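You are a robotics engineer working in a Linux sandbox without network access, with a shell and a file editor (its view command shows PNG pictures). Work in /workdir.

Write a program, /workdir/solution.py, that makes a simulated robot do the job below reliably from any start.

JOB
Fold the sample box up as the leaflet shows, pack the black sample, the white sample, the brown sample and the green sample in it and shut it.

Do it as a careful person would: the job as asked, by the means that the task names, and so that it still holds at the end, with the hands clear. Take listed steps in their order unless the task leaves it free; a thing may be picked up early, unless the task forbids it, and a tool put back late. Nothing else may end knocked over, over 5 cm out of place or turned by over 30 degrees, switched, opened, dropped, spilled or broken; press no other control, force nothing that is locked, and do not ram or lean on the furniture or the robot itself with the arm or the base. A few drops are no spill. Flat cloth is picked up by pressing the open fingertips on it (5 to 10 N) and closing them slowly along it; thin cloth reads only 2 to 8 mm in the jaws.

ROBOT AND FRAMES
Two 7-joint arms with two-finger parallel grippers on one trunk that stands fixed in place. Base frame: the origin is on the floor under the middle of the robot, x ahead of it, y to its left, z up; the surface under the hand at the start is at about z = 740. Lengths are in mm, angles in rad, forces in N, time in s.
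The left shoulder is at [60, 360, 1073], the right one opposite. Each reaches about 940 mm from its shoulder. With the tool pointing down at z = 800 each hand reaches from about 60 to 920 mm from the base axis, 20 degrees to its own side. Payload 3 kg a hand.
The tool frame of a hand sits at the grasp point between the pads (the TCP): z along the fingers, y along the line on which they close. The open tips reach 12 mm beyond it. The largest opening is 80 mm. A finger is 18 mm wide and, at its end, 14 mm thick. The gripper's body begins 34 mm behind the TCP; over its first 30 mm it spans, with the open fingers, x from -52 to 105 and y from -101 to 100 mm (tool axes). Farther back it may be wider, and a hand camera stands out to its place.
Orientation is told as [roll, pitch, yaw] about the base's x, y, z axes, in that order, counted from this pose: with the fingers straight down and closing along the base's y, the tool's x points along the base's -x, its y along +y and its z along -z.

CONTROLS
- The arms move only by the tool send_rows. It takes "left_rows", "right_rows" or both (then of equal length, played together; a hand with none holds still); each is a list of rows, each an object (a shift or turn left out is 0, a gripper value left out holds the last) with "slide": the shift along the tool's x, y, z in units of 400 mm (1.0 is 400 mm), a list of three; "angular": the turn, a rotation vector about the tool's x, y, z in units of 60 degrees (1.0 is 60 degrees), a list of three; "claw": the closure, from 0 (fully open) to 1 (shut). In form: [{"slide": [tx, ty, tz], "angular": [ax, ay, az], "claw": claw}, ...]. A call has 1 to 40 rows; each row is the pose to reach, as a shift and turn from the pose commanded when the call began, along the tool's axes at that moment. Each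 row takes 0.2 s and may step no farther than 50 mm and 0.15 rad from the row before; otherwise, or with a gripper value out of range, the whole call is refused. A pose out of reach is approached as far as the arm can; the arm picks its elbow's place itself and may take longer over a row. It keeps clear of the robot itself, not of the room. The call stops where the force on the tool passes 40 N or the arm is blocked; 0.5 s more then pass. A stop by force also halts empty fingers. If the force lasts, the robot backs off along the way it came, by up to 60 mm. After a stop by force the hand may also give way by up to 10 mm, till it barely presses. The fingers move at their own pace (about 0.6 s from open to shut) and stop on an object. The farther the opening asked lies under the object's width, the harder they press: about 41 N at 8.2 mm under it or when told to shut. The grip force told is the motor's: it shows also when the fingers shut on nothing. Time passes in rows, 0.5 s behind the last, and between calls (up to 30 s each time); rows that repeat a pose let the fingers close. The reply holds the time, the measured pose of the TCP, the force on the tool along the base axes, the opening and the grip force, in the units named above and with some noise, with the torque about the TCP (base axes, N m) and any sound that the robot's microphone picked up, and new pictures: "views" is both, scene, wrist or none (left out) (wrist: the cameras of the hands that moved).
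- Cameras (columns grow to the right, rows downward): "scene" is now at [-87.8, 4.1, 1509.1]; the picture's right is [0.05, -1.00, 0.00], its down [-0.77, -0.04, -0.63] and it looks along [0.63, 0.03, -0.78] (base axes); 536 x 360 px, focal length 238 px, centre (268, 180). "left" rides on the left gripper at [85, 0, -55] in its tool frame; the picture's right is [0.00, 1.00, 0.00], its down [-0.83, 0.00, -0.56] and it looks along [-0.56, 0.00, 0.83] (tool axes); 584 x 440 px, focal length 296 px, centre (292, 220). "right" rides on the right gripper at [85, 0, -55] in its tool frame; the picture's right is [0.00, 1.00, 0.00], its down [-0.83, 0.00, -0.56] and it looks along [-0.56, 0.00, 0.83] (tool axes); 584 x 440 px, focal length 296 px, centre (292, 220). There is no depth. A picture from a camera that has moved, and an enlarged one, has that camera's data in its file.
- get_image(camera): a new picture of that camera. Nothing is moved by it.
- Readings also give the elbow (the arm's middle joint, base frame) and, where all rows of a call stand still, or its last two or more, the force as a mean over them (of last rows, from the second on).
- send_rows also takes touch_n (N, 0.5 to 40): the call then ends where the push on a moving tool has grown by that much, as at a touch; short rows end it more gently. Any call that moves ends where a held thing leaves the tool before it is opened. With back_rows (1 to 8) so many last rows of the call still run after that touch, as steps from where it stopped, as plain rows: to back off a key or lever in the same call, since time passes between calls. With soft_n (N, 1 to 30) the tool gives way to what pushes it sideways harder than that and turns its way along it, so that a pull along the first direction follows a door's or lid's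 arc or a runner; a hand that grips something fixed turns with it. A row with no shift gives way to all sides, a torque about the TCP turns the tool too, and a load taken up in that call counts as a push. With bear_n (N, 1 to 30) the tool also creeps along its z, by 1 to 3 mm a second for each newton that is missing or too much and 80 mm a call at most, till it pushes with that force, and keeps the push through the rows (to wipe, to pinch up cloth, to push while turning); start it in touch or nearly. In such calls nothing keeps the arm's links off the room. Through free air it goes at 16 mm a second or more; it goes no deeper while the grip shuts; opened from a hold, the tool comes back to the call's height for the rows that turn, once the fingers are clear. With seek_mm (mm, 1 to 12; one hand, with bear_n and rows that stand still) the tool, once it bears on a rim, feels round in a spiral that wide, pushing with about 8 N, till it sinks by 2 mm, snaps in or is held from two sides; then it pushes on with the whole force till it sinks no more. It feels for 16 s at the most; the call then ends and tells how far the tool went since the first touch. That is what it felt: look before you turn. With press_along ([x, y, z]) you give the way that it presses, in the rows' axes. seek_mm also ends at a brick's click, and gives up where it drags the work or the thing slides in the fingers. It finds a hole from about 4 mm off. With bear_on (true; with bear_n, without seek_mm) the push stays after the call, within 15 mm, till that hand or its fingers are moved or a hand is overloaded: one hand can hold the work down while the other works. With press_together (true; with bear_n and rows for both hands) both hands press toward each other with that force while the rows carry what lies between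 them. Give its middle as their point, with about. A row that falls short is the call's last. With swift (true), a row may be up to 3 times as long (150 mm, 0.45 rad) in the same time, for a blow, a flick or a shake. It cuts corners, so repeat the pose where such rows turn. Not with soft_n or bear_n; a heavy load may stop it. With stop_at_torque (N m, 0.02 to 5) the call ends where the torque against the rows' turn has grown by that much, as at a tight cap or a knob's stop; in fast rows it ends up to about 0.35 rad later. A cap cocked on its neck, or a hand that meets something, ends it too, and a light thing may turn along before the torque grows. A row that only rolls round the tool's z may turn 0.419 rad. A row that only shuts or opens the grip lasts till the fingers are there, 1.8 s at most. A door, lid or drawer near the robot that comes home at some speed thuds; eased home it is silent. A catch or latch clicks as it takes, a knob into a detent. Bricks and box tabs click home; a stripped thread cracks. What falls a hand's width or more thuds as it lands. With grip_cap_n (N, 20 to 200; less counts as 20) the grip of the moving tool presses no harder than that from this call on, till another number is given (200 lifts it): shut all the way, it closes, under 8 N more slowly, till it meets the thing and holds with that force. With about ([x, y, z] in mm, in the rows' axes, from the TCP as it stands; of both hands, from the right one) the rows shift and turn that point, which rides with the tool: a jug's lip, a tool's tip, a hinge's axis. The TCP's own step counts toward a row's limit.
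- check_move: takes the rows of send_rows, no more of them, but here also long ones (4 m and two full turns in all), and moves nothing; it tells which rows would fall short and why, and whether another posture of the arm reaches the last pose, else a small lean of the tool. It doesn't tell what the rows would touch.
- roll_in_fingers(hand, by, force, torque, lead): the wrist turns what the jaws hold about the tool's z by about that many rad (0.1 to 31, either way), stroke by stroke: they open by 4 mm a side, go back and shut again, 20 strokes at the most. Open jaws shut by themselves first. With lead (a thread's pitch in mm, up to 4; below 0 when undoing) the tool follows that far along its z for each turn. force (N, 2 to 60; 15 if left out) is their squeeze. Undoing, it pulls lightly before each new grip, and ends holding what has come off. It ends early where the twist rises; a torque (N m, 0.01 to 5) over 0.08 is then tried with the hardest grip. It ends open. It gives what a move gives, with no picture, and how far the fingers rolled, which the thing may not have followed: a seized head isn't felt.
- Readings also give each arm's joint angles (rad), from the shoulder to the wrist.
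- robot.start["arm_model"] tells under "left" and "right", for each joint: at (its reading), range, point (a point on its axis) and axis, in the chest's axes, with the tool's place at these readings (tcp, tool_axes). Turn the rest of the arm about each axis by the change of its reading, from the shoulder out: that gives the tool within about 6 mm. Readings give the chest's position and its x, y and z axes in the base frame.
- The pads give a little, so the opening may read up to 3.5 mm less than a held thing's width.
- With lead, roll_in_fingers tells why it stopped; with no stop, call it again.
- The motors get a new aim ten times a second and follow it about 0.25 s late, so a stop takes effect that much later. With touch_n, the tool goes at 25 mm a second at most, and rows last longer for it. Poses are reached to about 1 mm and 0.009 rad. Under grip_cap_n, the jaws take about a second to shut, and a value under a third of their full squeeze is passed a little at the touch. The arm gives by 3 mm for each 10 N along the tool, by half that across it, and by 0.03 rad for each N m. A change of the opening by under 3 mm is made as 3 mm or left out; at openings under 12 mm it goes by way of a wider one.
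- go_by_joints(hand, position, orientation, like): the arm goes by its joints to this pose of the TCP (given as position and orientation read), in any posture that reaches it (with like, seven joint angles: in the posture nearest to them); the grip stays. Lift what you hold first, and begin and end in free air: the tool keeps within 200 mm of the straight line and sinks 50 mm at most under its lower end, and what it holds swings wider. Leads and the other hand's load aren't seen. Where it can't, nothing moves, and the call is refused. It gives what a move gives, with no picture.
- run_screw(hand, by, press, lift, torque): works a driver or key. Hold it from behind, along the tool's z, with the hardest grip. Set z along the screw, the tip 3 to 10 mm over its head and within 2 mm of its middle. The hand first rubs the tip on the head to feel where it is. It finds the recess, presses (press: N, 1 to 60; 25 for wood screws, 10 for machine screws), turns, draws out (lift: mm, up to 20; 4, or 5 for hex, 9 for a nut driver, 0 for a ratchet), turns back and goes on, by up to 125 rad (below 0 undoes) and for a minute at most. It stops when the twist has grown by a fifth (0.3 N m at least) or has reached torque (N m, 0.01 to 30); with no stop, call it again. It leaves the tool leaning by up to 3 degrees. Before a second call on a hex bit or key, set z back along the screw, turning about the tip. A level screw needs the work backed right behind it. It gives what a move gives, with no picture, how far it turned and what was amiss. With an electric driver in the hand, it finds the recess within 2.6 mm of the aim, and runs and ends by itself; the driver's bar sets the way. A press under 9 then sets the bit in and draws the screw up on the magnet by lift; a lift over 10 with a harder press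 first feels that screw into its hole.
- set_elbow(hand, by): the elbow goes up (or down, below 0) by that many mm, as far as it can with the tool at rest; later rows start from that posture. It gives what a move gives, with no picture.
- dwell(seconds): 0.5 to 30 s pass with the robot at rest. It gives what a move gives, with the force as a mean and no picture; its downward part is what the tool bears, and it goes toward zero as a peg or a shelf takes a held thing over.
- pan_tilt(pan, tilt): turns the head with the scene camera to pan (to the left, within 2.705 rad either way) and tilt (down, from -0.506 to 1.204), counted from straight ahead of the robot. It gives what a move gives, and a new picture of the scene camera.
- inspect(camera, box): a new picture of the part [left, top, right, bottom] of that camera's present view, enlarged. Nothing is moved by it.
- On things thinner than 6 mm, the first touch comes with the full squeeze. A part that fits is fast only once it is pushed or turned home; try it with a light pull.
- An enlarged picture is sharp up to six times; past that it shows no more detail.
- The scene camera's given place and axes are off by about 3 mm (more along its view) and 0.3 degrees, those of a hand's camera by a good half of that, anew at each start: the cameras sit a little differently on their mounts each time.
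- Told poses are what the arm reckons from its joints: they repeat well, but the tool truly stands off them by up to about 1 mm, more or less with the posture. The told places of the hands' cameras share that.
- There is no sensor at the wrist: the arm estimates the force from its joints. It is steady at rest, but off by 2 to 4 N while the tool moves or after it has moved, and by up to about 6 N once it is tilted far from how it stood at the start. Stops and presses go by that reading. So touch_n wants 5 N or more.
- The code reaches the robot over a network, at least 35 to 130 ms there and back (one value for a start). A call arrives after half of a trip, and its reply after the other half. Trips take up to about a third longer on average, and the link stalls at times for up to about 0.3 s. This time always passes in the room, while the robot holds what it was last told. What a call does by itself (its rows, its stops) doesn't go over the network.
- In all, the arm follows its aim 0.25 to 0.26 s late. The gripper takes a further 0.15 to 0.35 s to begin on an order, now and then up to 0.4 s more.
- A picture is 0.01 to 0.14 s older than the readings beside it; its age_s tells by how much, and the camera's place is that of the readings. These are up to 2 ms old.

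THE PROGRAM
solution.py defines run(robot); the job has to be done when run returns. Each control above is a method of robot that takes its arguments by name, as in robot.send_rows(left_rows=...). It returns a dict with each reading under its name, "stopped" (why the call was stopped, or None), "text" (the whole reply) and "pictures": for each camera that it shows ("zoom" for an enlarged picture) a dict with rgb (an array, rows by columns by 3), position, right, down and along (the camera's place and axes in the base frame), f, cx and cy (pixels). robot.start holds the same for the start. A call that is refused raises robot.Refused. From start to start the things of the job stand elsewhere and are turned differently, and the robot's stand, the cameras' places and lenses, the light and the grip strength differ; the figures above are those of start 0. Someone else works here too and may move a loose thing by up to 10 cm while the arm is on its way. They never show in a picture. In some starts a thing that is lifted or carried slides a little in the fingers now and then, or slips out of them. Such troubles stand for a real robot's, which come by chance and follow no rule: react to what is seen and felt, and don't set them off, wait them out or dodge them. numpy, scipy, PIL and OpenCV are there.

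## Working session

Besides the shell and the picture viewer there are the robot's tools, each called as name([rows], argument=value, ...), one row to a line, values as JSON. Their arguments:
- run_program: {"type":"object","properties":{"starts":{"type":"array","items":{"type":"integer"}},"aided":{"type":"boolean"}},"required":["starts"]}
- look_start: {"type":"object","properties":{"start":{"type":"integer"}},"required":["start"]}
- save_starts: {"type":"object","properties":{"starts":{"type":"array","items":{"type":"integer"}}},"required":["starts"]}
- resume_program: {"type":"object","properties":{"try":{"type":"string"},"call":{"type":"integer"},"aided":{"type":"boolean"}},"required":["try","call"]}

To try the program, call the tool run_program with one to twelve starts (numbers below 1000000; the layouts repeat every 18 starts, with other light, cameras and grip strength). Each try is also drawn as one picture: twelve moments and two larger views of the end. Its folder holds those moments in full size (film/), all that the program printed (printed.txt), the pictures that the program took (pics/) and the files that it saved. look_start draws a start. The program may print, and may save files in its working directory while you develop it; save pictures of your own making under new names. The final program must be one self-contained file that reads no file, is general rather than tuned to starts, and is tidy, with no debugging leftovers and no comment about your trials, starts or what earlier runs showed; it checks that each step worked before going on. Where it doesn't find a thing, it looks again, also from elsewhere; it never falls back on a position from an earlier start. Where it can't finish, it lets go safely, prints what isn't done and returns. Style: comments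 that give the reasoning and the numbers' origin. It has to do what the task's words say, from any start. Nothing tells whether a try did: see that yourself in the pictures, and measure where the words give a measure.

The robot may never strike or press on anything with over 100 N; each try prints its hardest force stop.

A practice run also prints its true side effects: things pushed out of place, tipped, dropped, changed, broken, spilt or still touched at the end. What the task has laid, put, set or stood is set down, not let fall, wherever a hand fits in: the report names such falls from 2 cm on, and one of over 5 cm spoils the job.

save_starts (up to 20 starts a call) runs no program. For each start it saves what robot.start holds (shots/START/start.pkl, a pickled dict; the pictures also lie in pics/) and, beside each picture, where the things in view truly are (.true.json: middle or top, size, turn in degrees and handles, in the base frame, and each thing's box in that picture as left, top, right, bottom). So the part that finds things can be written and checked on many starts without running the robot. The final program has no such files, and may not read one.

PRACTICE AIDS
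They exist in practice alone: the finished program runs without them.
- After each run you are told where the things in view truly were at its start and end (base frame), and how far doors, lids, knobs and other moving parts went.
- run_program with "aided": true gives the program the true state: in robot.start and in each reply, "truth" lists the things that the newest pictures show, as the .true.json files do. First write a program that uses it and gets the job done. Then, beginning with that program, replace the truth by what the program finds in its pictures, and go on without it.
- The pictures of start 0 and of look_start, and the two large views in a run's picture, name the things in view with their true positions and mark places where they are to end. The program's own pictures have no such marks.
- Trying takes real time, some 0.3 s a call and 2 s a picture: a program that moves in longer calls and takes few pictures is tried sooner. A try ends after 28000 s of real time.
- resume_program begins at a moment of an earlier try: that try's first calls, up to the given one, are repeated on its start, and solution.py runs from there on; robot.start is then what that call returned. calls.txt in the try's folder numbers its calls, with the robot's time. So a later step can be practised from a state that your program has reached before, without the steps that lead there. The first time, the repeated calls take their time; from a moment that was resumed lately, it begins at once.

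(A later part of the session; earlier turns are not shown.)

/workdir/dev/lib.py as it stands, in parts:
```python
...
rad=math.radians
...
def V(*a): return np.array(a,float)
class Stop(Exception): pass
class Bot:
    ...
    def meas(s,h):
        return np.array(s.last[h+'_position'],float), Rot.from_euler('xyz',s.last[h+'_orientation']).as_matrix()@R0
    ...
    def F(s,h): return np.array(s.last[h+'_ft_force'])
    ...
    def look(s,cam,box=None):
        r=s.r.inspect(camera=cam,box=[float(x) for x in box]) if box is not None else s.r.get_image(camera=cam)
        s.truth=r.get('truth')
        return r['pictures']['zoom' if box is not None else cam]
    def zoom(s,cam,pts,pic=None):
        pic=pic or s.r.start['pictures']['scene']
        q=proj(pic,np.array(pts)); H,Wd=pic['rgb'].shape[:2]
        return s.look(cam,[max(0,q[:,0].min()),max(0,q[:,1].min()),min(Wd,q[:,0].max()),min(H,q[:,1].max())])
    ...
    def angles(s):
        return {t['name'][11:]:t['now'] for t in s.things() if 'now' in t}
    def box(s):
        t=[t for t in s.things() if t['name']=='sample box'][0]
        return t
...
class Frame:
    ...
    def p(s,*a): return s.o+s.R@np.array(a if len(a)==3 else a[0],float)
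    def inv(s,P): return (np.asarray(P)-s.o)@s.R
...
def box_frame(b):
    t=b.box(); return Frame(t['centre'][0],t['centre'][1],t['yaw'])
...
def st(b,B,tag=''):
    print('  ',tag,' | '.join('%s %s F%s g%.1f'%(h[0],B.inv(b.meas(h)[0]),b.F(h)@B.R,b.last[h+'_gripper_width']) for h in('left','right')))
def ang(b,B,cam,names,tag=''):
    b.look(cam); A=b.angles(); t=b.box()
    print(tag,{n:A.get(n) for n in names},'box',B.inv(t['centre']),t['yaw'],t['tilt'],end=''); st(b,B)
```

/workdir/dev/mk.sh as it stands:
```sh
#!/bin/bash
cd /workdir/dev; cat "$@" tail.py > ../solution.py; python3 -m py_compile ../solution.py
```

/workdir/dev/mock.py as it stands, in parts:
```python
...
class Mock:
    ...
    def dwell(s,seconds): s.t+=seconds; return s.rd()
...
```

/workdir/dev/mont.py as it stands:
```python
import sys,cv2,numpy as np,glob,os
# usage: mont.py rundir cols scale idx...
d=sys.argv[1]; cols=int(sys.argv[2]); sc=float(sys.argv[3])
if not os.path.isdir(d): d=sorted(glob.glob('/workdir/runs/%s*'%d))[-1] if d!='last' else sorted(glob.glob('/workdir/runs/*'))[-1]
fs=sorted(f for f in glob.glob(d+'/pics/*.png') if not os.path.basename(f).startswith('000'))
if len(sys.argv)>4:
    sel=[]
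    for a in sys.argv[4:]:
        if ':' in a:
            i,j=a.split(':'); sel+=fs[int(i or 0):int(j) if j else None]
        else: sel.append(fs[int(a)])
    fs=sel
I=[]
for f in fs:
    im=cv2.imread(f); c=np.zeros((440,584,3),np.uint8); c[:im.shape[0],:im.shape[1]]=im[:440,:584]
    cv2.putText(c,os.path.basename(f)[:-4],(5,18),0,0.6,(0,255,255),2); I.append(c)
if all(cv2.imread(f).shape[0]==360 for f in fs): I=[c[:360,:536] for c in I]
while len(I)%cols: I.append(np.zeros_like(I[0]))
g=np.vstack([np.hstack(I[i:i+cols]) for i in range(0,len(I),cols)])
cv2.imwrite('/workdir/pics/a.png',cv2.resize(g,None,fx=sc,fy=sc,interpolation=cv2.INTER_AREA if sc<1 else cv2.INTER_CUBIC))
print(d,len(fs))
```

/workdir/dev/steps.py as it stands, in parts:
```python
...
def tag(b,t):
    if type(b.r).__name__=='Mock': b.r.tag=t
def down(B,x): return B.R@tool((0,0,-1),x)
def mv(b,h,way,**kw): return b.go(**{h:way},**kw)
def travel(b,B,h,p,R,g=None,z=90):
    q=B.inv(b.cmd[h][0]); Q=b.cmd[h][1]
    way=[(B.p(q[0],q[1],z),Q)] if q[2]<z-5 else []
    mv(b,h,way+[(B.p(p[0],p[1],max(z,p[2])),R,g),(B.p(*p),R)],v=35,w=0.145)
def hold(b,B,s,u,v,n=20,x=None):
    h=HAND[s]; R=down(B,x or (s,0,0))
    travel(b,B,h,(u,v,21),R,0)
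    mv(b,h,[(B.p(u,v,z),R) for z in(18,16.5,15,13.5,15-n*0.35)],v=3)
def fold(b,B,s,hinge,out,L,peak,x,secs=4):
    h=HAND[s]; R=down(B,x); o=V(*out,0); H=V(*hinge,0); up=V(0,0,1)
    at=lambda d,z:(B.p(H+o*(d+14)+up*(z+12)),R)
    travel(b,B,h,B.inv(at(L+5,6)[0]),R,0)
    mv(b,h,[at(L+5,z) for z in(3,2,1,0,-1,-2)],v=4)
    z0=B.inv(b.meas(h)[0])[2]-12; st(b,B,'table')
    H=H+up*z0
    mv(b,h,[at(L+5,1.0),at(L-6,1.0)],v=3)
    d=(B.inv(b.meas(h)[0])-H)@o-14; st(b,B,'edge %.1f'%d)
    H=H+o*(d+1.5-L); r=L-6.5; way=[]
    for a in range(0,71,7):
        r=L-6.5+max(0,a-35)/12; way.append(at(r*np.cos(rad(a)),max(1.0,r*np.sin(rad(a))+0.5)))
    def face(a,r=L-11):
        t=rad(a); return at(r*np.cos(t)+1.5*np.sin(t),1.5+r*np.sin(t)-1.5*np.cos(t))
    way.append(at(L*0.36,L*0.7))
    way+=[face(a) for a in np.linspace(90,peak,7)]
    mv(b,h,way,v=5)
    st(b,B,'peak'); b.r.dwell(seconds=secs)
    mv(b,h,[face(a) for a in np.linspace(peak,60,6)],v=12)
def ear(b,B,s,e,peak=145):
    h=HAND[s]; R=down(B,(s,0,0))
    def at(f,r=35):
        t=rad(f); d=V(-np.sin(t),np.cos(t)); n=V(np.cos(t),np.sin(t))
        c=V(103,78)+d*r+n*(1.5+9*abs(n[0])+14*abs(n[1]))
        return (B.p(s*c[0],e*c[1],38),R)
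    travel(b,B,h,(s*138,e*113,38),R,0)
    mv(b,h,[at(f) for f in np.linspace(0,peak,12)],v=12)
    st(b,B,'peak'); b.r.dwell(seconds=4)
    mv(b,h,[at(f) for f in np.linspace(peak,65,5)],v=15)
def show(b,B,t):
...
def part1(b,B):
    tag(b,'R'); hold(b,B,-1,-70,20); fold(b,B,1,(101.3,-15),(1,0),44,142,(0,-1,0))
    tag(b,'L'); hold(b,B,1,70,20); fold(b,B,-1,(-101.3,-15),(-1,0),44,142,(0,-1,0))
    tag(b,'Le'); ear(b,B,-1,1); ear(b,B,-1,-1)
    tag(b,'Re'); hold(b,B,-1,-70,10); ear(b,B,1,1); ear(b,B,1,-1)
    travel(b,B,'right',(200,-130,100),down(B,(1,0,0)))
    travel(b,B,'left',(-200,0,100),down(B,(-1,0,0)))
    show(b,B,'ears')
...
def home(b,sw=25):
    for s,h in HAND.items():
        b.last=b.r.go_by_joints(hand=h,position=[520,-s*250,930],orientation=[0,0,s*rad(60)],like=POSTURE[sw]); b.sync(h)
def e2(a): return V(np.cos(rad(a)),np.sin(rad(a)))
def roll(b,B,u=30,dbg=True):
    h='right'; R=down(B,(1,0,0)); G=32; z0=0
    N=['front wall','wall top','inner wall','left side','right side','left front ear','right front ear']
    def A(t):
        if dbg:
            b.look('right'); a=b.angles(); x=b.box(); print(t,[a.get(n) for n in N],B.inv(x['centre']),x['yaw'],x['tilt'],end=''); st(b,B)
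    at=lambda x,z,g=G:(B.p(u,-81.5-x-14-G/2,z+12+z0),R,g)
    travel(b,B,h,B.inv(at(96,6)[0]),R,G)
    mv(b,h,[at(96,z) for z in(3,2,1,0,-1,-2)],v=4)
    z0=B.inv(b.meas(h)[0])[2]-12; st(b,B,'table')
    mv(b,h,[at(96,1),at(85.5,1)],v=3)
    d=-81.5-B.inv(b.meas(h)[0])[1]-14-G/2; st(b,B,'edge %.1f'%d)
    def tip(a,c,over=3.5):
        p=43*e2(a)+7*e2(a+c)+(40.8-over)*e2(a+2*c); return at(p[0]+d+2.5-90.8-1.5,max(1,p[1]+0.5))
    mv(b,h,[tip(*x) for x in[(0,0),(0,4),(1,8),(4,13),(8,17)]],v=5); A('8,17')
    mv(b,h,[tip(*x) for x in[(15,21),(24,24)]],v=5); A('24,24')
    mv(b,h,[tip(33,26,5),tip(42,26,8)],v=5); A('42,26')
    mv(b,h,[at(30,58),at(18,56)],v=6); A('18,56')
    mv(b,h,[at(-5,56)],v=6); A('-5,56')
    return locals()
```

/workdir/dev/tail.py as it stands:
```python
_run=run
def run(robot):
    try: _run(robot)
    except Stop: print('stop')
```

```bash
cd /workdir/dev; tail -6 ../runs/024_start16/calls.txt; cat > e8.py <<'E'
def run(robot):
    b=Bot(robot); B=Frame(430.5,19.5,-91.2); b.cmd['left']=(b.cmd['left'][0]-V(0,0,6.6),b.cmd['left'][1])
    u=30; h='right'; R=down(B,(1,0,0)); G=32; z0=0.7
    N=['front wall','wall top','inner wall','left side','right side','left front ear','right front ear']
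    def A(t):
        b.look('right'); a=b.angles(); x=b.box(); print(t,[a.get(n) for n in N],B.inv(x['centre']),x['yaw'],x['tilt'],end=''); st(b,B)
    at=lambda x,z,g=G:(B.p(u,-81.5-x-12-G/2,z+12+z0),R,g)
    for z in range(43,14,-3):
        mv(b,h,at(-42,z),v=2); A(z)
        if b.F(h)[2]>24: break
    b.look('left'); b.zoom('scene',[B.p(u,v,z) for u in(-150,150) for v in(-180,100) for z in(0,60)])
E
./mk.sh lib.py steps.py e8.py
```

```text
65 151.3 s send_rows
66 151.4 s get_image
67 152.3 s send_rows
68 152.4 s get_image
69 153.8 s send_rows
70 153.8 s get_image
```

resume_program(try="024_start16", call=68, aided=true)

```text
start 16: the program crashed; ended at 156 s after 7 calls; force stops 0; side effects: sample box is still touched; sample box roll is still touched; sample box inner is still touched; picture: runs/025_start16/film.png
truly, at the start (base frame, mm): sample box middle [426.0, 20.0, 741.0], turned -92.0 degrees; sample middle [435.0, -222.0, 762.0], turned -98.0 degrees; sample box inside top [428.0, 20.0, 743.0], turned -92.0 degrees; sample middle [512.0, -236.0, 762.0], turned -105.0 degrees; sample middle [589.0, -250.0, 762.0], turned -103.0 degrees; sample middle [665.0, -265.0, 762.0], turned -96.0 degrees; sample board middle [550.0, -243.0, 746.0], turned -101.0 degrees; sample box left lid wing middle [634.0, 127.0, 741.0], turned to 0.0 degrees (shut 90.0, open 0.0); sample box lid middle [627.0, 14.0, 741.0], turned to 0.0 degrees (shut 90.0, open 0.0); sample box lid flap middle [721.0, 11.0, 741.0], turned to 0.0 degrees (shut 90.0, open 0.0); sample box left back ear middle [532.0, 140.0, 741.0], turned to 0.0 degrees (shut 90.0, open 0.0); sample box right side middle [422.0, -103.0, 741.0], turned to 0.0 degrees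 (shut 90.0, open 0.0); sample box back wall middle [529.0, 17.0, 741.0], turned to -0.0 degrees (shut 90.0, open 0.0); sample box right front ear middle [317.0, -99.0, 741.0], turned to -0.0 degrees (shut 90.0, open 0.0); box leaflet middle [741.0, 409.0, 873.0], turned -82.0 degrees; sample box right back ear middle [525.0, -106.0, 741.0], turned to 0.0 degrees (shut 90.0, open 0.0)
truly, at the end (base frame, mm): sample box middle [431.0, 19.0, 741.0], turned -91.0 degrees; sample middle [435.0, -222.0, 762.0], turned -98.0 degrees; sample box inside top [432.0, 19.0, 743.0], turned -91.0 degrees; sample middle [512.0, -236.0, 762.0], turned -105.0 degrees; sample box inner wall middle [373.0, 20.0, 784.0], turned to 4.8 degrees (shut 90.0, open 0.0); sample box wall top middle [349.0, 21.0, 785.0], turned to 92.2 degrees (shut 90.0, open 0.0); sample box front wall middle [347.0, 21.0, 763.0], turned to 85.0 degrees (shut 90.0, open 0.0); sample box left back ear middle [514.0, 95.0, 763.0], turned to 80.8 degrees (shut 90.0, open 0.0); sample box right front ear middle [367.0, -59.0, 763.0], turned to 126.8 degrees (shut 90.0, open 0.0); sample box left side middle [433.0, 121.0, 763.0], turned to 90.0 degrees (shut 90.0, open 0.0); sample box back wall middle [534.0, 17.0, 741.0], turned to 0.0 degrees (shut 90.0, open 0.0); sample box right side middle [428.0, -82.0, 763.0], turned to 90.1 degrees (shut 90.0, open 0.0); sample box left front ear middle [369.0, 99.0, 763.0], turned to 123.4 degrees (shut 90.0, open 0.0); sample box right back ear middle [510.0, -60.0, 763.0], turned to 83.8 degrees (shut 90.0, open 0.0); sample box lid middle [632.0, 15.0, 742.0], turned to -0.0 degrees (shut 90.0, open 0.0); sample board middle [550.0, -243.0, 746.0], turned -101.0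 degrees
truly, parts that move: sample box left lid wing turns from 90 (shut) to 0 (open) degrees: 0 at the start, 0 to 0 on the way, 0 at the end; sample box lid turns from 90 (shut) to 0 (open) degrees: 0 at the start, 0 to 0 on the way, -0 at the end; sample box lid flap turns from 90 (shut) to 0 (open) degrees: 0 at the start, 0 to 0 on the way, 0 at the end; sample box left back ear turns from 90 (shut) to 0 (open) degrees: 0 at the start, 0 to 80.8 on the way, 80.8 at the end; sample box right side turns from 90 (shut) to 0 (open) degrees: 0 at the start, 0 to 90.1 on the way, 90.1 at the end; sample box back wall turns from 90 (shut) to 0 (open) degrees: -0 at the start, -0 to -0 on the way, 0 at the end; sample box right front ear turns from 90 (shut) to 0 (open) degrees: -0 at the start, -0 to 126.8 on the way, 126.8 at the end; sample box right back ear turns from 90 (shut) to 0 (open) degrees: 0 at the start, 0 to 83.8 on the way, 83.8 at the end
43 [84.1, 90.2, 7.0, 89.0, 89.0, 122.0, 125.4] [0.5 0.5 1. ] -91.0 0    l [-44.2  40.3  14.5] F[ 0.5  2.1 18.1] g0.0 | r [ 28.8 -67.2  58.4] F[-2.6  0.8 14. ] g32.2
40 [84.5, 91.1, 6.1, 89.5, 89.6, 122.7, 126.1] [0.5 0.5 1. ] -91.0 0    l [-44.2  40.3  14.5] F[ 0.5  2.5 18. ] g0.0 | r [ 28.8 -66.8  58.2] F[ 0.3 -0.5 23.7] g32.2
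37 [85.0, 92.2, 4.8, 90.0, 90.1, 123.4, 126.8] [0.5 0.5 1. ] -91.0 0    l [-44.2  40.3  14.5] F[ 0.6  2.7 17.8] g0.0 | r [ 28.8 -66.4  57.9] F[ 2.3 -1.2 32.5] g32.2
Traceback (most recent call last):
  File "solution.py", line 200, in run
    try: _run(robot)
         ~~~~^^^^^^^
  File "solution.py", line 197, in run
    b.look('left'); b.zoom('scene',[B.p(u,v,z) for u in(-150,150) for v in(-180,100) for z in(0,60)])
                    ~~~~~~^^^^^^^^^^^^^^^^^^^^^^^^^^^^^^^^^^^^^^^^^^^^^^^^^^^^^^^^^^^^^^^^^^^^^^^^^^^
  File "solution.py", line 71, in zoom
    pic=pic or s.r.start['pictures']['scene']
               ~~~~~~~~~~~~~~~~~~~~~^^^^^^^^^
KeyError: 'scene'
```

```bash
cd /workdir/dev; python3 - <<'E'
s=open('lib.py').read()
s=s.replace("pic=pic or s.r.start['pictures']['scene']","pic=pic or s.r.start['pictures'].get('scene') or s.look('scene')")
open('lib.py','w').write(s)
s=open('steps.py').read()
s=s[:s.index("def roll(")]+'''def roll(b,B,u=18,dbg=True,phase=0):
    h='right'; R=down(B,(1,0,0)); G=32; z0=0.7; dx=0
    N=['front wall','wall top','inner wall','left side','right side','left front ear','right front ear']
    def A(t):
        if dbg:
            b.look('right'); a=b.angles(); x=b.box(); print(t,[a.get(n) for n in N],B.inv(x['centre']),x['yaw'],end=''); st(b,B)
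    at=lambda x,z,g=G:(B.p(u,-81.5-x-dx-12-g/2,z+12+z0),R,g)
    pad=lambda x,z,g:(B.p(u,-81.5-x-dx+g/2,z+12+z0),R,g)
    def push(w,t,v=5):
        mv(b,h,w,v=v,touch_n=14); A(t)
        if b.last['stopped']: raise Stop()
    if phase<1:
        travel(b,B,h,B.inv(at(97,6)[0]),R,G)
        mv(b,h,[at(97,z) for z in(3,2,1,0,-1,-2)],v=4)
        z0=B.inv(b.meas(h)[0])[2]-12; st(b,B,'table')
        mv(b,h,[at(97,1),at(86,1)],v=3)
        d=-81.5-B.inv(b.meas(h)[0])[1]-12-G/2; st(b,B,'edge %.1f'%d)
        arc=lambda a,r:at(d-47.8+r*np.cos(rad(a)),max(1,r*np.sin(rad(a))+0.5))
        mv(b,h,[arc(a,43.5) for a in range(0,46,5)],v=5,hold=5); A('B45')
        mv(b,h,[arc(a,43.5) for a in(35,25)]+[arc(25,60)],v=8); A('rest')
        mv(b,h,[at(110,30,56),pad(97,30,56),pad(97,10,56)],v=30); 
        mv(b,h,[pad(97,5.5,56),pad(88,5.5,56)],v=4); A('pad in')
        push([pad(x,z,56) for x,z in[(83,17),(76,31),(68,42),(60,50)]],'60,50')
        push([pad(48,58,48),pad(37,62,40)],'37,62')
        push([pad(39,45,40),pad(39,27,40)],'39,27')
        push([pad(34,31,40),pad(28,37,40)],'28,37')
        push([pad(19,42,40),pad(9,43,40),pad(0,41,40),pad(-3,41,40)],'up')
        b.r.dwell(seconds=4)
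        mv(b,h,[pad(15,43,40),pad(40,43,56),pad(45,100,56)],v=20); A('free')
    if phase<2:
        mv(b,h,[at(50,100),at(50,45)],v=25)
        push([at(22,47),at(5,50)],'5,50')
        push([at(-8,51)],'-8,51')
        push([at(-20,49)],'-20,49')
        push([at(-41,47)],'-41,47')
    for z in(42,36,26,15):
        push([at(-42,z)],z)
    for g in(24,16,10,6):
        mv(b,h,[pad(2,13,g)],v=6,hold=1); A(g)
    mv(b,h,[pad(8.5,13,24)],hold=1); mv(b,h,[pad(8.5,60,24)],v=20); A('out')
'''
open('steps.py','w').write(s)
E
cat > e7.py <<'E'
def run(robot):
    b=Bot(robot); B=Frame(428.5,20,-91.7)
    hold(b,B,-1,-55,40,n=23,x=(-np.sin(rad(35)),np.cos(rad(35)),0)); tag(b,'roll')
    roll(b,B)
E
./mk.sh lib.py steps.py e7.py
```

```text
(no output)
```

resume_program(try="020_start16", call=38, aided=true)

```text
start 16: the program ran to its end; ended at 126 s after 6 calls; force stops 1, the hardest at 40 N; side effects: sample box is still touched; picture: runs/026_start16/film.png
truly, at the start (base frame, mm): sample box middle [426.0, 20.0, 741.0], turned -92.0 degrees; sample middle [435.0, -222.0, 762.0], turned -98.0 degrees; sample box inside top [428.0, 20.0, 743.0], turned -92.0 degrees; sample middle [512.0, -236.0, 762.0], turned -105.0 degrees; sample middle [589.0, -250.0, 762.0], turned -103.0 degrees; sample middle [665.0, -265.0, 762.0], turned -96.0 degrees; sample board middle [550.0, -243.0, 746.0], turned -101.0 degrees; sample box left lid wing middle [634.0, 127.0, 741.0], turned to 0.0 degrees (shut 90.0, open 0.0); sample box lid middle [627.0, 14.0, 741.0], turned to 0.0 degrees (shut 90.0, open 0.0); sample box lid flap middle [721.0, 11.0, 741.0], turned to 0.0 degrees (shut 90.0, open 0.0); sample box left back ear middle [532.0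, 140.0, 741.0], turned to 0.0 degrees (shut 90.0, open 0.0); sample box right side middle [422.0, -103.0, 741.0], turned to 0.0 degrees (shut 90.0, open 0.0); sample box back wall middle [529.0, 17.0, 741.0], turned to -0.0 degrees (shut 90.0, open 0.0); sample box right front ear middle [317.0, -99.0, 741.0], turned to -0.0 degrees (shut 90.0, open 0.0); box leaflet middle [741.0, 409.0, 873.0], turned -82.0 degrees; sample box right back ear middle [525.0, -106.0, 741.0], turned to 0.0 degrees (shut 90.0, open 0.0)
truly, at the end (base frame, mm): sample box middle [436.0, 21.0, 742.0], turned -91.0 degrees; sample box inside top [437.0, 21.0, 743.0], turned -91.0 degrees; sample box left back ear middle [519.0, 103.0, 767.0], turned to 80.7 degrees (shut 90.0, open 0.0); sample box inner wall middle [283.0, 24.0, 742.0], turned to 0.7 degrees (shut 90.0, open 0.0); sample box left side middle [437.0, 127.0, 763.0], turned to 78.1 degrees (shut 90.0, open 0.0); sample box wall top middle [308.0, 23.0, 742.0], turned to 0.5 degrees (shut 90.0, open 0.0); sample box back wall middle [539.0, 20.0, 742.0], turned to 0.0 degrees (shut 90.0, open 0.0); sample box front wall middle [332.0, 23.0, 742.0], turned to 0.3 degrees (shut 90.0, open 0.0); sample box left front ear middle [354.0, 102.0, 768.0], turned to 81.0 degrees (shut 90.0, open 0.0); sample box right back ear middle [515.0, -63.0, 768.0], turned to 83.7 degrees (shut 90.0, open 0.0); sample box lid middle [637.0, 19.0, 742.0], turned to -0.0 degrees (shut 90.0, open 0.0); sample box right lid wing middle [638.0, -95.0, 742.0], turned to 0.0 degrees (shut 90.0, open 0.0); sample box lid flap middle [731.0, 17.0, 742.0], turned to 0.0 degrees (shut 90.0, open 0.0); sample board middle [550.0, -243.0, 746.0], turned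 -101.0 degrees; box leaflet middle [741.0, 409.0, 873.0], turned -82.0 degrees
truly, parts that move: sample box left lid wing turns from 90 (shut) to 0 (open) degrees: 0 at the start, 0 to 0 on the way, 0 at the end; sample box lid turns from 90 (shut) to 0 (open) degrees: 0 at the start, 0 to 0 on the way, -0 at the end; sample box lid flap turns from 90 (shut) to 0 (open) degrees: 0 at the start, 0 to 0 on the way, 0 at the end; sample box left back ear turns from 90 (shut) to 0 (open) degrees: 0 at the start, 0 to 80.8 on the way, 80.7 at the end; sample box right side turns from 90 (shut) to 0 (open) degrees: 0 at the start, 0 to 76.6 on the way, 76.6 at the end; sample box back wall turns from 90 (shut) to 0 (open) degrees: -0 at the start, -0 to -0 on the way, 0 at the end; sample box right front ear turns from 90 (shut) to 0 (open) degrees: -0 at the start, -0 to 80.3 on the way, 80.1 at the end; sample box right back ear turns from 90 (shut) to 0 (open) degrees: 0 at the start, 0 to 83.8 on the way, 83.7 at the end
   table l [-54.7  40.3  14.6] F[-2.5 -3.9 22.7] g0.0 | r [  18.9 -206.6   12.8] F[0.5 0.5 6.3] g31.8
   edge 89.8 l [-54.7  42.1  14.7] F[-1.2  1.1 21.1] g0.0 | r [  19.5 -199.3   13.7] F[  3.5 -10.    3.3] g30.3
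STOPPED stopped in row 9 (left hand): the force on the tool passed its limit at 40 N (the readings are from after the stop); the commanded pose is now the measured one
stop
```

```bash
cd /workdir/dev; python3 - <<'E'
s=open('steps.py').read()
i=s.index("        arc=lambda a,r:at(d-47.8"); j=s.index("    for z in(42,36")
s=s[:i]+'''        arc=lambda a,r:at(r*np.cos(rad(a)),max(1,r*np.sin(rad(a))+0.5))
        push([arc(a,d-4.2) for a in range(0,34,3)],'A33')
        mv(b,h,[arc(a,d-4.2) for a in(25,18,12)]+[at(d+8,15),at(d+8,8)],v=8); A('rest')
        mv(b,h,[at(d+8,3),at(d+2,2)],v=4)
        push([at(x+d-89.5,z) for x,z in[(85,2),(83,15),(78,28),(71,40),(62,50)]],'62,50')
        push([at(x,z) for x,z in[(48,60),(34,66),(18,70)]],'18,70')
        push([at(0,72),at(-10,70)],'up')
    if phase<2:
        push([at(-20,69)],'b30')
        push([at(-30,63)],'b50')
        push([at(-38,53)],'b70')
        push([at(-42,47)],'b80')
'''+s[j:]
s=s.replace("mv(b,h,[at(97,1),at(86,1)],v=3)","mv(b,h,[at(97,1),at(87,1)],v=3)")
open('steps.py','w').write(s)
E
./mk.sh lib.py steps.py e7.py
```

```text
(no output)
```

resume_program(try="020_start16", call=38, aided=true)

```text
start 16: the program ran to its end; ended at 147 s after 28 calls; force stops 0; side effects: sample box is still touched; sample box inner is still touched; picture: runs/027_start16/film.png
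truly, at the start (base frame, mm): sample box middle [426.0, 20.0, 741.0], turned -92.0 degrees; sample middle [435.0, -222.0, 762.0], turned -98.0 degrees; sample box inside top [428.0, 20.0, 743.0], turned -92.0 degrees; sample middle [512.0, -236.0, 762.0], turned -105.0 degrees; sample middle [589.0, -250.0, 762.0], turned -103.0 degrees; sample middle [665.0, -265.0, 762.0], turned -96.0 degrees; sample board middle [550.0, -243.0, 746.0], turned -101.0 degrees; sample box left lid wing middle [634.0, 127.0, 741.0], turned to 0.0 degrees (shut 90.0, open 0.0); sample box lid middle [627.0, 14.0, 741.0], turned to 0.0 degrees (shut 90.0, open 0.0); sample box lid flap middle [721.0, 11.0, 741.0], turned to 0.0 degrees (shut 90.0, open 0.0); sample box left back ear middle [532.0, 140.0, 741.0], turned to 0.0 degrees (shut 90.0, open 0.0); sample box right side middle [422.0, -103.0, 741.0], turned to 0.0 degrees (shut 90.0, open 0.0); sample box back wall middle [529.0, 17.0, 741.0], turned to -0.0 degrees (shut 90.0, open 0.0); sample box right front ear middle [317.0, -99.0, 741.0], turned to -0.0 degrees (shut 90.0, open 0.0); box leaflet middle [741.0, 409.0, 873.0], turned -82.0 degrees; sample box right back ear middle [525.0, -106.0, 741.0], turned to 0.0 degrees (shut 90.0, open 0.0)
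truly, at the end (base frame, mm): sample box middle [434.0, 20.0, 741.0], turned -91.0 degrees; sample middle [435.0, -222.0, 762.0], turned -98.0 degrees; sample box inside top [435.0, 20.0, 743.0], turned -91.0 degrees; sample middle [512.0, -236.0, 762.0], turned -105.0 degrees; sample box wall top middle [356.0, 21.0, 786.0], turned to 65.2 degrees (shut 90.0, open 0.0); sample box inner wall middle [380.0, 21.0, 788.0], turned to 21.8 degrees (shut 90.0, open 0.0); sample box front wall middle [352.0, 21.0, 763.0], turned to 91.2 degrees (shut 90.0, open 0.0); sample box left back ear middle [517.0, 97.0, 765.0], turned to 80.8 degrees (shut 90.0, open 0.0); sample box left side middle [436.0, 123.0, 763.0], turned to 84.3 degrees (shut 90.0, open 0.0); sample box right front ear middle [358.0, -56.0, 766.0], turned to 99.5 degrees (shut 90.0, open 0.0); sample box back wall middle [537.0, 17.0, 742.0], turned to 0.0 degrees (shut 90.0, open 0.0); sample box left front ear middle [363.0, 98.0, 766.0], turned to 102.4 degrees (shut 90.0, open 0.0); sample box right side middle [431.0, -84.0, 763.0], turned to 84.3 degrees (shut 90.0, open 0.0); sample box lid middle [635.0, 15.0, 742.0], turned to -0.0 degrees (shut 90.0, open 0.0); sample board middle [550.0, -243.0, 746.0], turned -101.0 degrees; box leaflet middle [741.0, 409.0, 873.0], turned -82.0 degrees
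truly, parts that move: sample box left lid wing turns from 90 (shut) to 0 (open) degrees: 0 at the start, 0 to 0 on the way, 0 at the end; sample box lid turns from 90 (shut) to 0 (open) degrees: 0 at the start, 0 to 0 on the way, -0 at the end; sample box lid flap turns from 90 (shut) to 0 (open) degrees: 0 at the start, 0 to 0 on the way, 0 at the end; sample box left back ear turns from 90 (shut) to 0 (open) degrees: 0 at the start, 0 to 80.8 on the way, 80.8 at the end; sample box right side turns from 90 (shut) to 0 (open) degrees: 0 at the start, 0 to 84.3 on the way, 84.3 at the end; sample box back wall turns from 90 (shut) to 0 (open) degrees: -0 at the start, -0 to -0 on the way, 0 at the end; sample box right front ear turns from 90 (shut) to 0 (open) degrees: -0 at the start, -0 to 112.9 on the way, 99.5 at the end; sample box right back ear turns from 90 (shut) to 0 (open) degrees: 0 at the start, 0 to 83.8 on the way, 83.8 at the end
   table l [-54.7  40.3  14.6] F[-2.5 -3.9 22.7] g0.0 | r [  18.9 -206.6   12.8] F[0.5 0.5 6.3] g31.8
   edge 90.3 l [-54.6  41.9  14.7] F[-1.2  0.5 21.5] g0.0 | r [  19.7 -199.8   13.6] F[ 3.4 -7.8  2.7] g30.7
A33 [18.0, 13.9, 12.5, 78.1, 76.6, 81.0, 80.3] [-0.1  2.5  1. ] -91.0    l [-54.5  42.6  14.6] F[-0.8  2.3 20.8] g0.0 | r [  19.4 -184.7   59.2] F[ 3.  -7.4 -0.8] g30.7
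rest [4.4, 1.0, 1.1, 78.1, 76.6, 81.0, 80.3] [-0.1  2.5  1. ] -91.0    l [-54.5  42.7  14.6] F[-0.9  2.1 21.2] g0.0 | r [  18.6 -207.8   20.2] F[0.2 1.9 1.6] g31.8
62,50 [26.3, 16.2, 13.7, 78.1, 76.6, 81.0, 80.3] [-0.1  2.5  1. ] -91.0    l [-54.4  42.9  14.6] F[-0.5  2.8 21. ] g0.0 | r [  18.9 -174.7   63.3] F[ 1.8 -7.7  3.1] g30.7
18,70 [46.4, 50.1, 13.5, 78.1, 76.6, 81.0, 80.3] [-0.1  2.5  1. ] -91.0    l [-54.4  42.9  14.6] F[-0.4  2.8 21.1] g0.0 | r [  18.3 -127.7   83.5] F[ 0.5 -2.6  2.8] g31.4
up [67.5, 56.8, 10.6, 77.4, 75.8, 83.1, 82.5] [-0.1  2.5  1. ] -91.0    l [-54.4  42.9  14.6] F[-0.4  2.8 20.8] g0.0 | r [ 18.1 -99.4  83.5] F[-0.7 -2.6  5.1] g31.8
b30 [76.5, 55.6, 9.7, 77.0, 75.4, 85.7, 85.7] [0.9 2.5 1. ] -91.0    l [-54.4  42.9  14.6] F[-0.1  2.8 20.5] g0.0 | r [ 18.2 -89.7  82.6] F[-1.3 -0.4  3.2] g31.8
b50 [85.3, 56.6, 10.5, 77.6, 76.2, 97.0, 98.9] [0.9 2.5 1. ] -91.0    l [-54.4  42.9  14.6] F[-0.5  2.3 21.5] g0.0 | r [ 18.1 -78.8  77.4] F[-1.2 -0.2  6.3] g31.8
b70 [91.9, 62.6, 12.3, 81.4, 80.5, 108.1, 110.6] [0.9 2.5 1. ] -91.0    l [-54.3  42.9  14.6] F[-0.5  2.4 21.5] g0.0 | r [ 17.9 -70.2  68.4] F[-0.4  1.5  7.8] g32.2
b80 [92.6, 62.6, 19.1, 82.7, 82.3, 109.9, 112.7] [0.9 2.5 1. ] -91.0    l [-54.3  42.9  14.6] F[ 0.2  3.3 19.8] g0.0 | r [ 17.8 -68.1  63.8] F[ 0.9 -3.2 10.4] g31.4
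42 [92.3, 62.1, 25.3, 83.6, 83.6, 109.9, 112.9] [0.9 2.5 1. ] -91.0    l [-54.3  42.9  14.6] F[-0.2  3.  20.5] g0.0 | r [ 18.1 -68.1  61.5] F[ 3.1 -4.7 19.3] g31.1
STOPPED stopped in row 2 (right hand): the force on the tool changed by as much as was asked; the commanded pose now lies on the row's line, as far along as the tool got
36 [91.2, 65.2, 21.8, 84.3, 84.3, 102.4, 99.5] [-0.2  5.5  1. ] -91.0    l [-54.7  43.1  14.8] F[ 1.  -0.4  5. ] g0.0 | r [ 17.7 -66.8  62. ] F[ 0.5 -1.4  5.1] g31.8
stop
```

```bash
cd /workdir/dev; python3 mont.py last 3 0.9 3 4 6 7 9 10
```

```text
/workdir/runs/027_start16 6
```

View /workdir/pics/a.png

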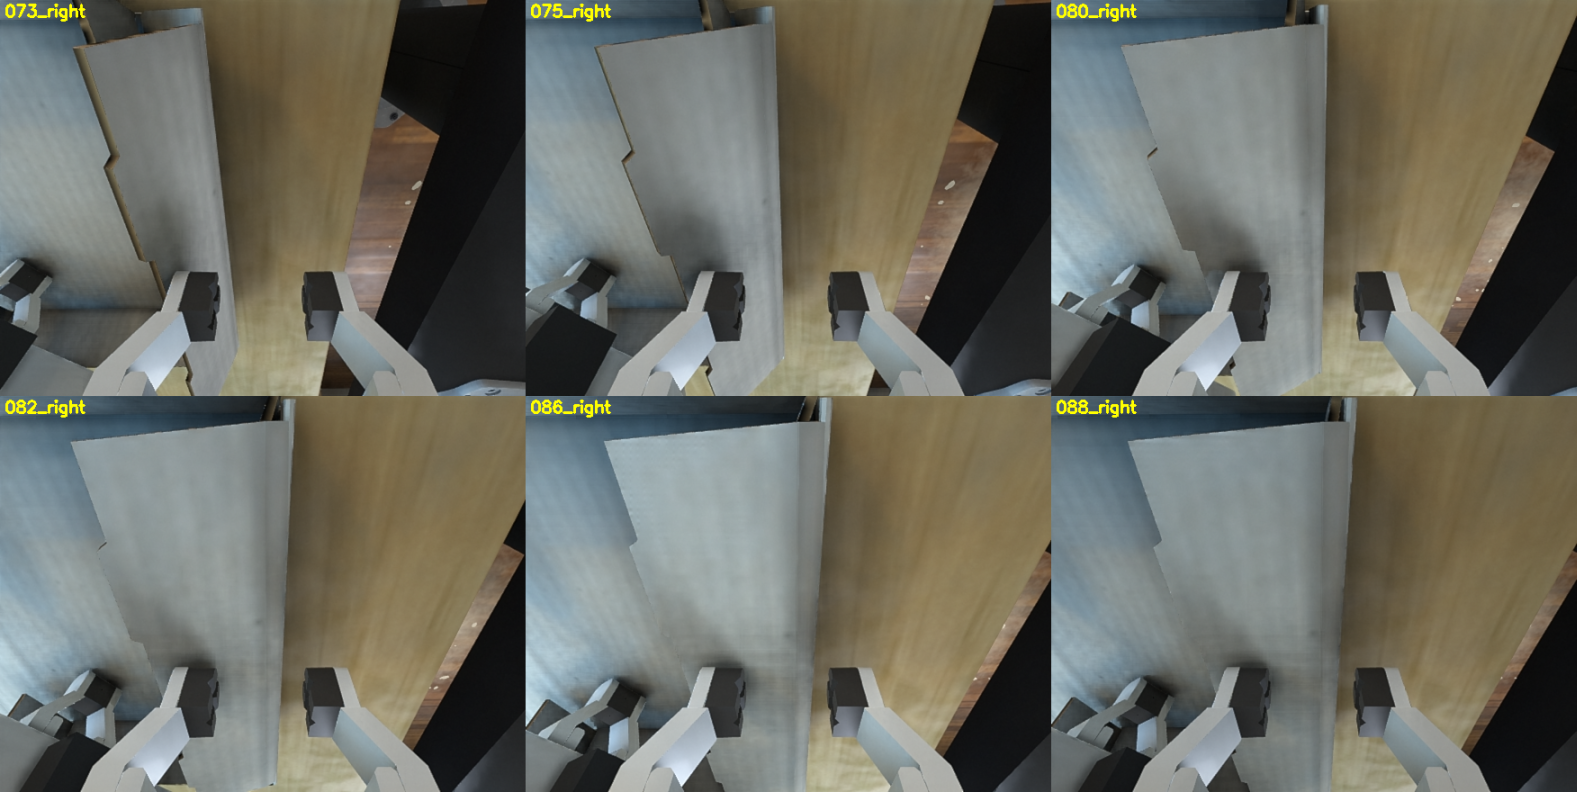

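```bash
cd /workdir/dev; python3 - <<'E'
s=open('steps.py').read()
s=s.replace("-81.5-x-dx-12-g/2","-81.5-x-dx-14-g/2").replace("[1]-12-G/2; st(b,B,'edge %.1f'%d)","[1]-14-G/2; st(b,B,'edge %.1f'%d); dx=d-90.8").replace("mv(b,h,[at(97,1),at(87,1)],v=3)","mv(b,h,[at(97,1),at(85.5,1)],v=3)").replace("R=down(B,(1,0,0)); G=32","R=down(B,(1,0,0)); G=30")
i=s.index("        push([arc(a,d-4.2)"); j=s.index("    for z in(42,36")
s=s[:i]+'''        push([arc(a,87.6) for a in range(0,37,3)],'A36')
        mv(b,h,[arc(a,87.6) for a in(28,20,14)]+[at(98,15),at(98,8)],v=8); A('rest')
        mv(b,h,[at(98,3),at(93,2)],v=4)
        face=lambda a,r:at(r*np.cos(rad(a)),max(2,1.5+r*np.sin(rad(a))-9))
        push([face(a,87.5 if a<30 else 88.5) for a in range(6,49,6)],'f48')
        push([face(a,89) for a in(56,64,72)],'f72')
        push([face(a,89) for a in(80,88)]+[at(-10.5,80)],'up')
    if phase<2:
        push([at(-21.5,75)],'b30')
        push([at(-31,65)],'b50')
        push([at(-37,53)],'b70')
        push([at(-40,47)],'b80')
'''+s[j:]
s=s.replace("push([at(-42,z)],z)","push([at(-41.5,z)],z)")
open('steps.py','w').write(s)
E
./mk.sh lib.py steps.py e7.py
```

```text
(no output)
```

resume_program(try="020_start16", call=38, aided=true)

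```text
start 16: the program ran to its end; ended at 146 s after 26 calls; force stops 0; side effects: sample box is still touched; sample box inner is still touched; picture: runs/028_start16/film.png
truly, at the start (base frame, mm): sample box middle [426.0, 20.0, 741.0], turned -92.0 degrees; sample middle [435.0, -222.0, 762.0], turned -98.0 degrees; sample box inside top [428.0, 20.0, 743.0], turned -92.0 degrees; sample middle [512.0, -236.0, 762.0], turned -105.0 degrees; sample middle [589.0, -250.0, 762.0], turned -103.0 degrees; sample middle [665.0, -265.0, 762.0], turned -96.0 degrees; sample board middle [550.0, -243.0, 746.0], turned -101.0 degrees; sample box left lid wing middle [634.0, 127.0, 741.0], turned to 0.0 degrees (shut 90.0, open 0.0); sample box lid middle [627.0, 14.0, 741.0], turned to 0.0 degrees (shut 90.0, open 0.0); sample box lid flap middle [721.0, 11.0, 741.0], turned to 0.0 degrees (shut 90.0, open 0.0); sample box left back ear middle [532.0, 140.0, 741.0], turned to 0.0 degrees (shut 90.0, open 0.0); sample box right side middle [422.0, -103.0, 741.0], turned to 0.0 degrees (shut 90.0, open 0.0); sample box back wall middle [529.0, 17.0, 741.0], turned to -0.0 degrees (shut 90.0, open 0.0); sample box right front ear middle [317.0, -99.0, 741.0], turned to -0.0 degrees (shut 90.0, open 0.0); box leaflet middle [741.0, 409.0, 873.0], turned -82.0 degrees; sample box right back ear middle [525.0, -106.0, 741.0], turned to 0.0 degrees (shut 90.0, open 0.0)
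truly, at the end (base frame, mm): sample box middle [432.0, 20.0, 741.0], turned -91.0 degrees; sample middle [435.0, -222.0, 762.0], turned -98.0 degrees; sample box inside top [434.0, 20.0, 743.0], turned -91.0 degrees; sample middle [512.0, -236.0, 762.0], turned -105.0 degrees; sample box wall top middle [357.0, 21.0, 786.0], turned to 52.0 degrees (shut 90.0, open 0.0); sample box inner wall middle [381.0, 21.0, 792.0], turned to 22.1 degrees (shut 90.0, open 0.0); sample box front wall middle [353.0, 21.0, 763.0], turned to 94.7 degrees (shut 90.0, open 0.0); sample box left back ear middle [516.0, 100.0, 767.0], turned to 80.7 degrees (shut 90.0, open 0.0); sample box left side middle [435.0, 126.0, 763.0], turned to 77.9 degrees (shut 90.0, open 0.0); sample box right front ear middle [365.0, -61.0, 768.0], turned to 117.2 degrees (shut 90.0, open 0.0); sample box back wall middle [536.0, 17.0, 741.0], turned to 0.0 degrees (shut 90.0, open 0.0); sample box left front ear middle [368.0, 103.0, 768.0], turned to 117.1 degrees (shut 90.0, open 0.0); sample box right side middle [430.0, -86.0, 763.0], turned to 77.9 degrees (shut 90.0, open 0.0); sample box lid middle [634.0, 15.0, 742.0], turned to -0.0 degrees (shut 90.0, open 0.0); sample board middle [550.0, -243.0, 746.0], turned -101.0 degrees; box leaflet middle [741.0, 409.0, 873.0], turned -82.0 degrees
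truly, parts that move: sample box left lid wing turns from 90 (shut) to 0 (open) degrees: 0 at the start, 0 to 0 on the way, 0 at the end; sample box lid turns from 90 (shut) to 0 (open) degrees: 0 at the start, 0 to 0 on the way, -0 at the end; sample box lid flap turns from 90 (shut) to 0 (open) degrees: 0 at the start, 0 to 0 on the way, 0 at the end; sample box left back ear turns from 90 (shut) to 0 (open) degrees: 0 at the start, 0 to 80.8 on the way, 80.7 at the end; sample box right side turns from 90 (shut) to 0 (open) degrees: 0 at the start, 0 to 77.9 on the way, 77.9 at the end; sample box back wall turns from 90 (shut) to 0 (open) degrees: -0 at the start, -0 to -0 on the way, 0 at the end; sample box right front ear turns from 90 (shut) to 0 (open) degrees: -0 at the start, -0 to 118.1 on the way, 117.2 at the end; sample box right back ear turns from 90 (shut) to 0 (open) degrees: 0 at the start, 0 to 83.8 on the way, 83.8 at the end
   table l [-54.7  40.3  14.6] F[-2.7 -3.7 23. ] g0.0 | r [  18.9 -207.5   12.9] F[ 2.2 -0.3  4.8] g30.0
   edge 88.4 l [-54.9  41.8  14.7] F[-1.8  0.4 21.9] g0.0 | r [  19.5 -198.9   13.9] F[ 0.8 -7.9  3.2] g28.9
A36 [22.5, 13.0, 11.6, 78.1, 76.6, 81.0, 80.3] [-0.1  2.5  1. ] -91.0    l [-54.8  42.2  14.7] F[-1.2  2.  20.7] g0.0 | r [  19.2 -181.3   64.3] F[ 3.4 -5.2  1.5] g29.2
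rest [7.0, 1.2, 1.3, 78.1, 76.6, 81.0, 80.3] [-0.1  2.5  1. ] -91.0    l [-54.8  42.3  14.7] F[-1.4  1.5 21.1] g0.0 | r [  18.4 -206.    20.5] F[-0.   0.7 -0.9] g30.0
f48 [42.0, 8.5, 7.2, 78.1, 76.6, 81.0, 80.3] [-0.1  2.5  1. ] -91.0    l [-54.6  42.7  14.7] F[-1.   1.7 21.5] g0.0 | r [  18.4 -167.6   70.8] F[-1.4 -2.6 -1.5] g29.6
f72 [65.8, 8.0, 7.1, 77.5, 75.9, 82.6, 82.0] [-0.1  2.5  1. ] -91.0    l [-54.6  42.7  14.7] F[-1.   1.5 21.8] g0.0 | r [  18.5 -135.9   89.7] F[-0.3 -0.6 -0.8] g29.6
up [92.5, 8.3, 6.5, 76.9, 75.3, 100.1, 98.9] [-0.1  2.5  1. ] -91.0    l [-54.5  42.7  14.7] F[-0.8  2.  21.5] g0.0 | r [ 18.2 -97.6  93. ] F[ 0.2 -2.5  1.2] g29.6
b30 [95.4, 14.9, 12.1, 76.1, 74.7, 117.2, 113.4] [-0.1  2.5  1. ] -91.0    l [-54.5  42.7  14.7] F[-0.8  1.8 21.6] g0.0 | r [ 18.3 -86.9  89.5] F[-1.3 -2.6  4.4] g29.6
b50 [95.6, 35.5, 13.1, 75.0, 74.5, 116.1, 114.9] [-0.1  2.5  1. ] -91.0    l [-54.5  42.7  14.7] F[-0.6  2.  21.2] g0.0 | r [ 18.  -76.5  80.4] F[1.2 0.8 7.7] g30.0
b70 [95.4, 50.3, 17.6, 76.4, 76.2, 116.1, 116.4] [-0.1  2.5  1. ] -91.0    l [-54.5  42.7  14.7] F[-0.6  1.9 21.5] g0.0 | r [ 18.1 -70.4  69.7] F[-0.9 -1.  11.2] g29.6
b80 [95.5, 49.4, 24.1, 77.4, 77.3, 117.5, 118.1] [-0.1  2.5  1. ] -91.0    l [-54.5  42.7  14.7] F[-0.7  2.3 20.9] g0.0 | r [ 18.2 -68.9  66. ] F[ 5.4 -6.  17.8] g28.9
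STOPPED stopped in row 2 (right hand): the force on the tool changed by as much as was asked; the commanded pose now lies on the row's line, as far along as the tool got
42 [94.7, 52.0, 22.1, 77.9, 77.9, 117.1, 117.2] [-0.1  3.5  1. ] -91.0    l [-55.   43.4  15. ] F[-0.3 -0.5  5.8] g0.0 | r [ 17.7 -68.4  67. ] F[2.  0.9 7.2] g30.0
stop
```

```bash
cd /workdir/dev; python3 - <<'E'
s=open('steps.py').read()
i=s.index("        push([face(a,87.5 if"); j=s.index("    for z in(42,36")
s=s[:i]+'''        push([face(a,87.5) for a in range(6,31,6)]+[at(66,48),at(55,55),at(36,60)],'30,55')
        push([at(25,65),at(14,69),at(-9.5,70)],'70,55')
        push([at(-18,68),at(-26.8,65)],'85,55')
    if phase<2:
        push([at(-33,52.5)],'86,75')
        push([at(-36,46)],'86,85')
'''+s[j:]
s=s.replace("for z in(42,36,26,15):\n        push([at(-41.5,z)],z)","for x,z in((-38,42),(-41,36),(-41.5,26),(-41.5,15)):\n        push([at(x,z)],z)")
s=s.replace("44,142,(0,-1,0))","44,147,(0,-1,0),9)").replace("def ear(b,B,s,e,peak=145)","def ear(b,B,s,e,peak=140)").replace("st(b,B,'peak'); b.r.dwell(seconds=4)\n","\n")
s=s.replace("st(b,B,'peak'); b.r.dwell(seconds=secs)","ang(b,B,h,['left side','right side','left back ear','right back ear'],'peak'); b.r.dwell(seconds=secs)")
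s=s.replace("    H=H+o*(d+1.5-L); r=L-6.5; way=[]","    way=[]").replace("r=L-6.5+max(0,a-35)/12","r=d-4.5+max(0,a-35)/12")
open('steps.py','w').write(s)
E
cat > e5.py <<'E'
def run(robot):
    b=Bot(robot); B=box_frame(b)
    home(b,35)
    part1(b,B); B=box_frame(b)
    hold(b,B,-1,-55,40,n=23,x=(-np.sin(rad(35)),np.cos(rad(35)),0)); tag(b,'roll')
    roll(b,B)
E
./mk.sh lib.py steps.py e5.py
```

```text
(no output)
```

run_program(starts=[16], aided=true)

```text
start 16: the program ran to its end; ended at 46 s after 15 calls; force stops 1, the hardest at 49 N; side effects: sample box is still touched; picture: runs/029_start16/film.png
truly, at the start (base frame, mm): sample box middle [426.0, 20.0, 741.0], turned -92.0 degrees; sample middle [435.0, -222.0, 762.0], turned -98.0 degrees; sample box inside top [428.0, 20.0, 743.0], turned -92.0 degrees; sample middle [512.0, -236.0, 762.0], turned -105.0 degrees; sample middle [589.0, -250.0, 762.0], turned -103.0 degrees; sample middle [665.0, -265.0, 762.0], turned -96.0 degrees; sample board middle [550.0, -243.0, 746.0], turned -101.0 degrees; sample box left lid wing middle [634.0, 127.0, 741.0], turned to 0.0 degrees (shut 90.0, open 0.0); sample box lid middle [627.0, 14.0, 741.0], turned to 0.0 degrees (shut 90.0, open 0.0); sample box lid flap middle [721.0, 11.0, 741.0], turned to 0.0 degrees (shut 90.0, open 0.0); sample box left back ear middle [532.0, 140.0, 741.0], turned to 0.0 degrees (shut 90.0, open 0.0); sample box right side middle [422.0, -103.0, 741.0], turned to 0.0 degrees (shut 90.0, open 0.0); sample box back wall middle [529.0, 17.0, 741.0], turned to -0.0 degrees (shut 90.0, open 0.0); sample box right front ear middle [317.0, -99.0, 741.0], turned to -0.0 degrees (shut 90.0, open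 0.0); box leaflet middle [741.0, 409.0, 873.0], turned -82.0 degrees; sample box right back ear middle [525.0, -106.0, 741.0], turned to 0.0 degrees (shut 90.0, open 0.0)
truly, at the end (base frame, mm): sample box middle [426.0, 21.0, 741.0], turned -92.0 degrees; sample middle [435.0, -222.0, 762.0], turned -98.0 degrees; sample box inside top [428.0, 20.0, 743.0], turned -92.0 degrees; sample middle [665.0, -265.0, 762.0], turned -96.0 degrees; sample box right side middle [423.0, -84.0, 763.0], turned to 82.0 degrees (shut 90.0, open 0.0); sample box left side middle [431.0, 144.0, 742.0], turned to 0.0 degrees (shut 90.0, open 0.0); sample box right back ear middle [525.0, -88.0, 763.0], turned to -0.5 degrees (shut 90.0, open 0.0); sample box left front ear middle [326.0, 147.0, 742.0], turned to 0.0 degrees (shut 90.0, open 0.0); sample box back wall middle [530.0, 17.0, 741.0], turned to -0.0 degrees (shut 90.0, open 0.0); sample box left back ear middle [533.0, 140.0, 742.0], turned to 0.0 degrees (shut 90.0, open 0.0); sample box right front ear middle [317.0, -80.0, 763.0], turned to -0.5 degrees (shut 90.0, open 0.0); sample box front wall middle [323.0, 24.0, 742.0], turned to 0.0 degrees (shut 90.0, open 0.0); sample box wall top middle [298.0, 25.0, 742.0], turned to -0.0 degrees (shut 90.0, open 0.0); sample box inner wall middle [274.0, 26.0, 742.0], turned to -0.0 degrees (shut 90.0, open 0.0); sample box right lid wing middle [626.0, -100.0, 741.0], turned to 0.0 degrees (shut 90.0, open 0.0); sample box lid middle [628.0, 13.0, 741.0], turned to 0.0 degrees (shut 90.0, open 0.0)
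truly, parts that move: sample box left lid wing turns from 90 (shut) to 0 (open) degrees: 0 at the start, 0 to 0 on the way, 0 at the end; sample box lid turns from 90 (shut) to 0 (open) degrees: 0 at the start, 0 to 0 on the way, 0 at the end; sample box lid flap turns from 90 (shut) to 0 (open) degrees: 0 at the start, 0 to 0 on the way, 0 at the end; sample box left back ear turns from 90 (shut) to 0 (open) degrees: 0 at the start, 0 to 0 on the way, 0 at the end; sample box right side turns from 90 (shut) to 0 (open) degrees: 0 at the start, 0 to 138.5 on the way, 82 at the end; sample box back wall turns from 90 (shut) to 0 (open) degrees: -0 at the start, -0 to -0 on the way, -0 at the end; sample box right front ear turns from 90 (shut) to 0 (open) degrees: -0 at the start, -8.7 to -0 on the way, -0.5 at the end; sample box right back ear turns from 90 (shut) to 0 (open) degrees: 0 at the start, -8.7 to 0 on the way, -0.5 at the end
   table l [-69.2  20.8  14.6] F[-3.3 -1.7 21.9] g0.0 | r [164.2 -16.5  12.9] F[ 1.9 -0.2  5.8] g0.0
   edge 41.1 l [-69.2  20.8  14.6] F[-3.5 -2.  22.1] g0.0 | r [156.4 -16.   14.9] F[9.8 1.3 1.9] g0.0
peak {'left side': 0.0, 'right side': 137.3, 'left back ear': 0.0, 'right back ear': -4.9} box [-1. -0.  1.] -92.0 0    l [-69.8  21.1  14.6] F[-5.1 -2.2 22.8] g0.0 | r [ 88.8 -15.5  37.6] F[3.  0.7 7.5] g0.0
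STOPPED stopped in row 5 (left hand): the force on the tool passed its limit at 49 N (the readings are from after the stop); the commanded pose is now the measured one
stop
```

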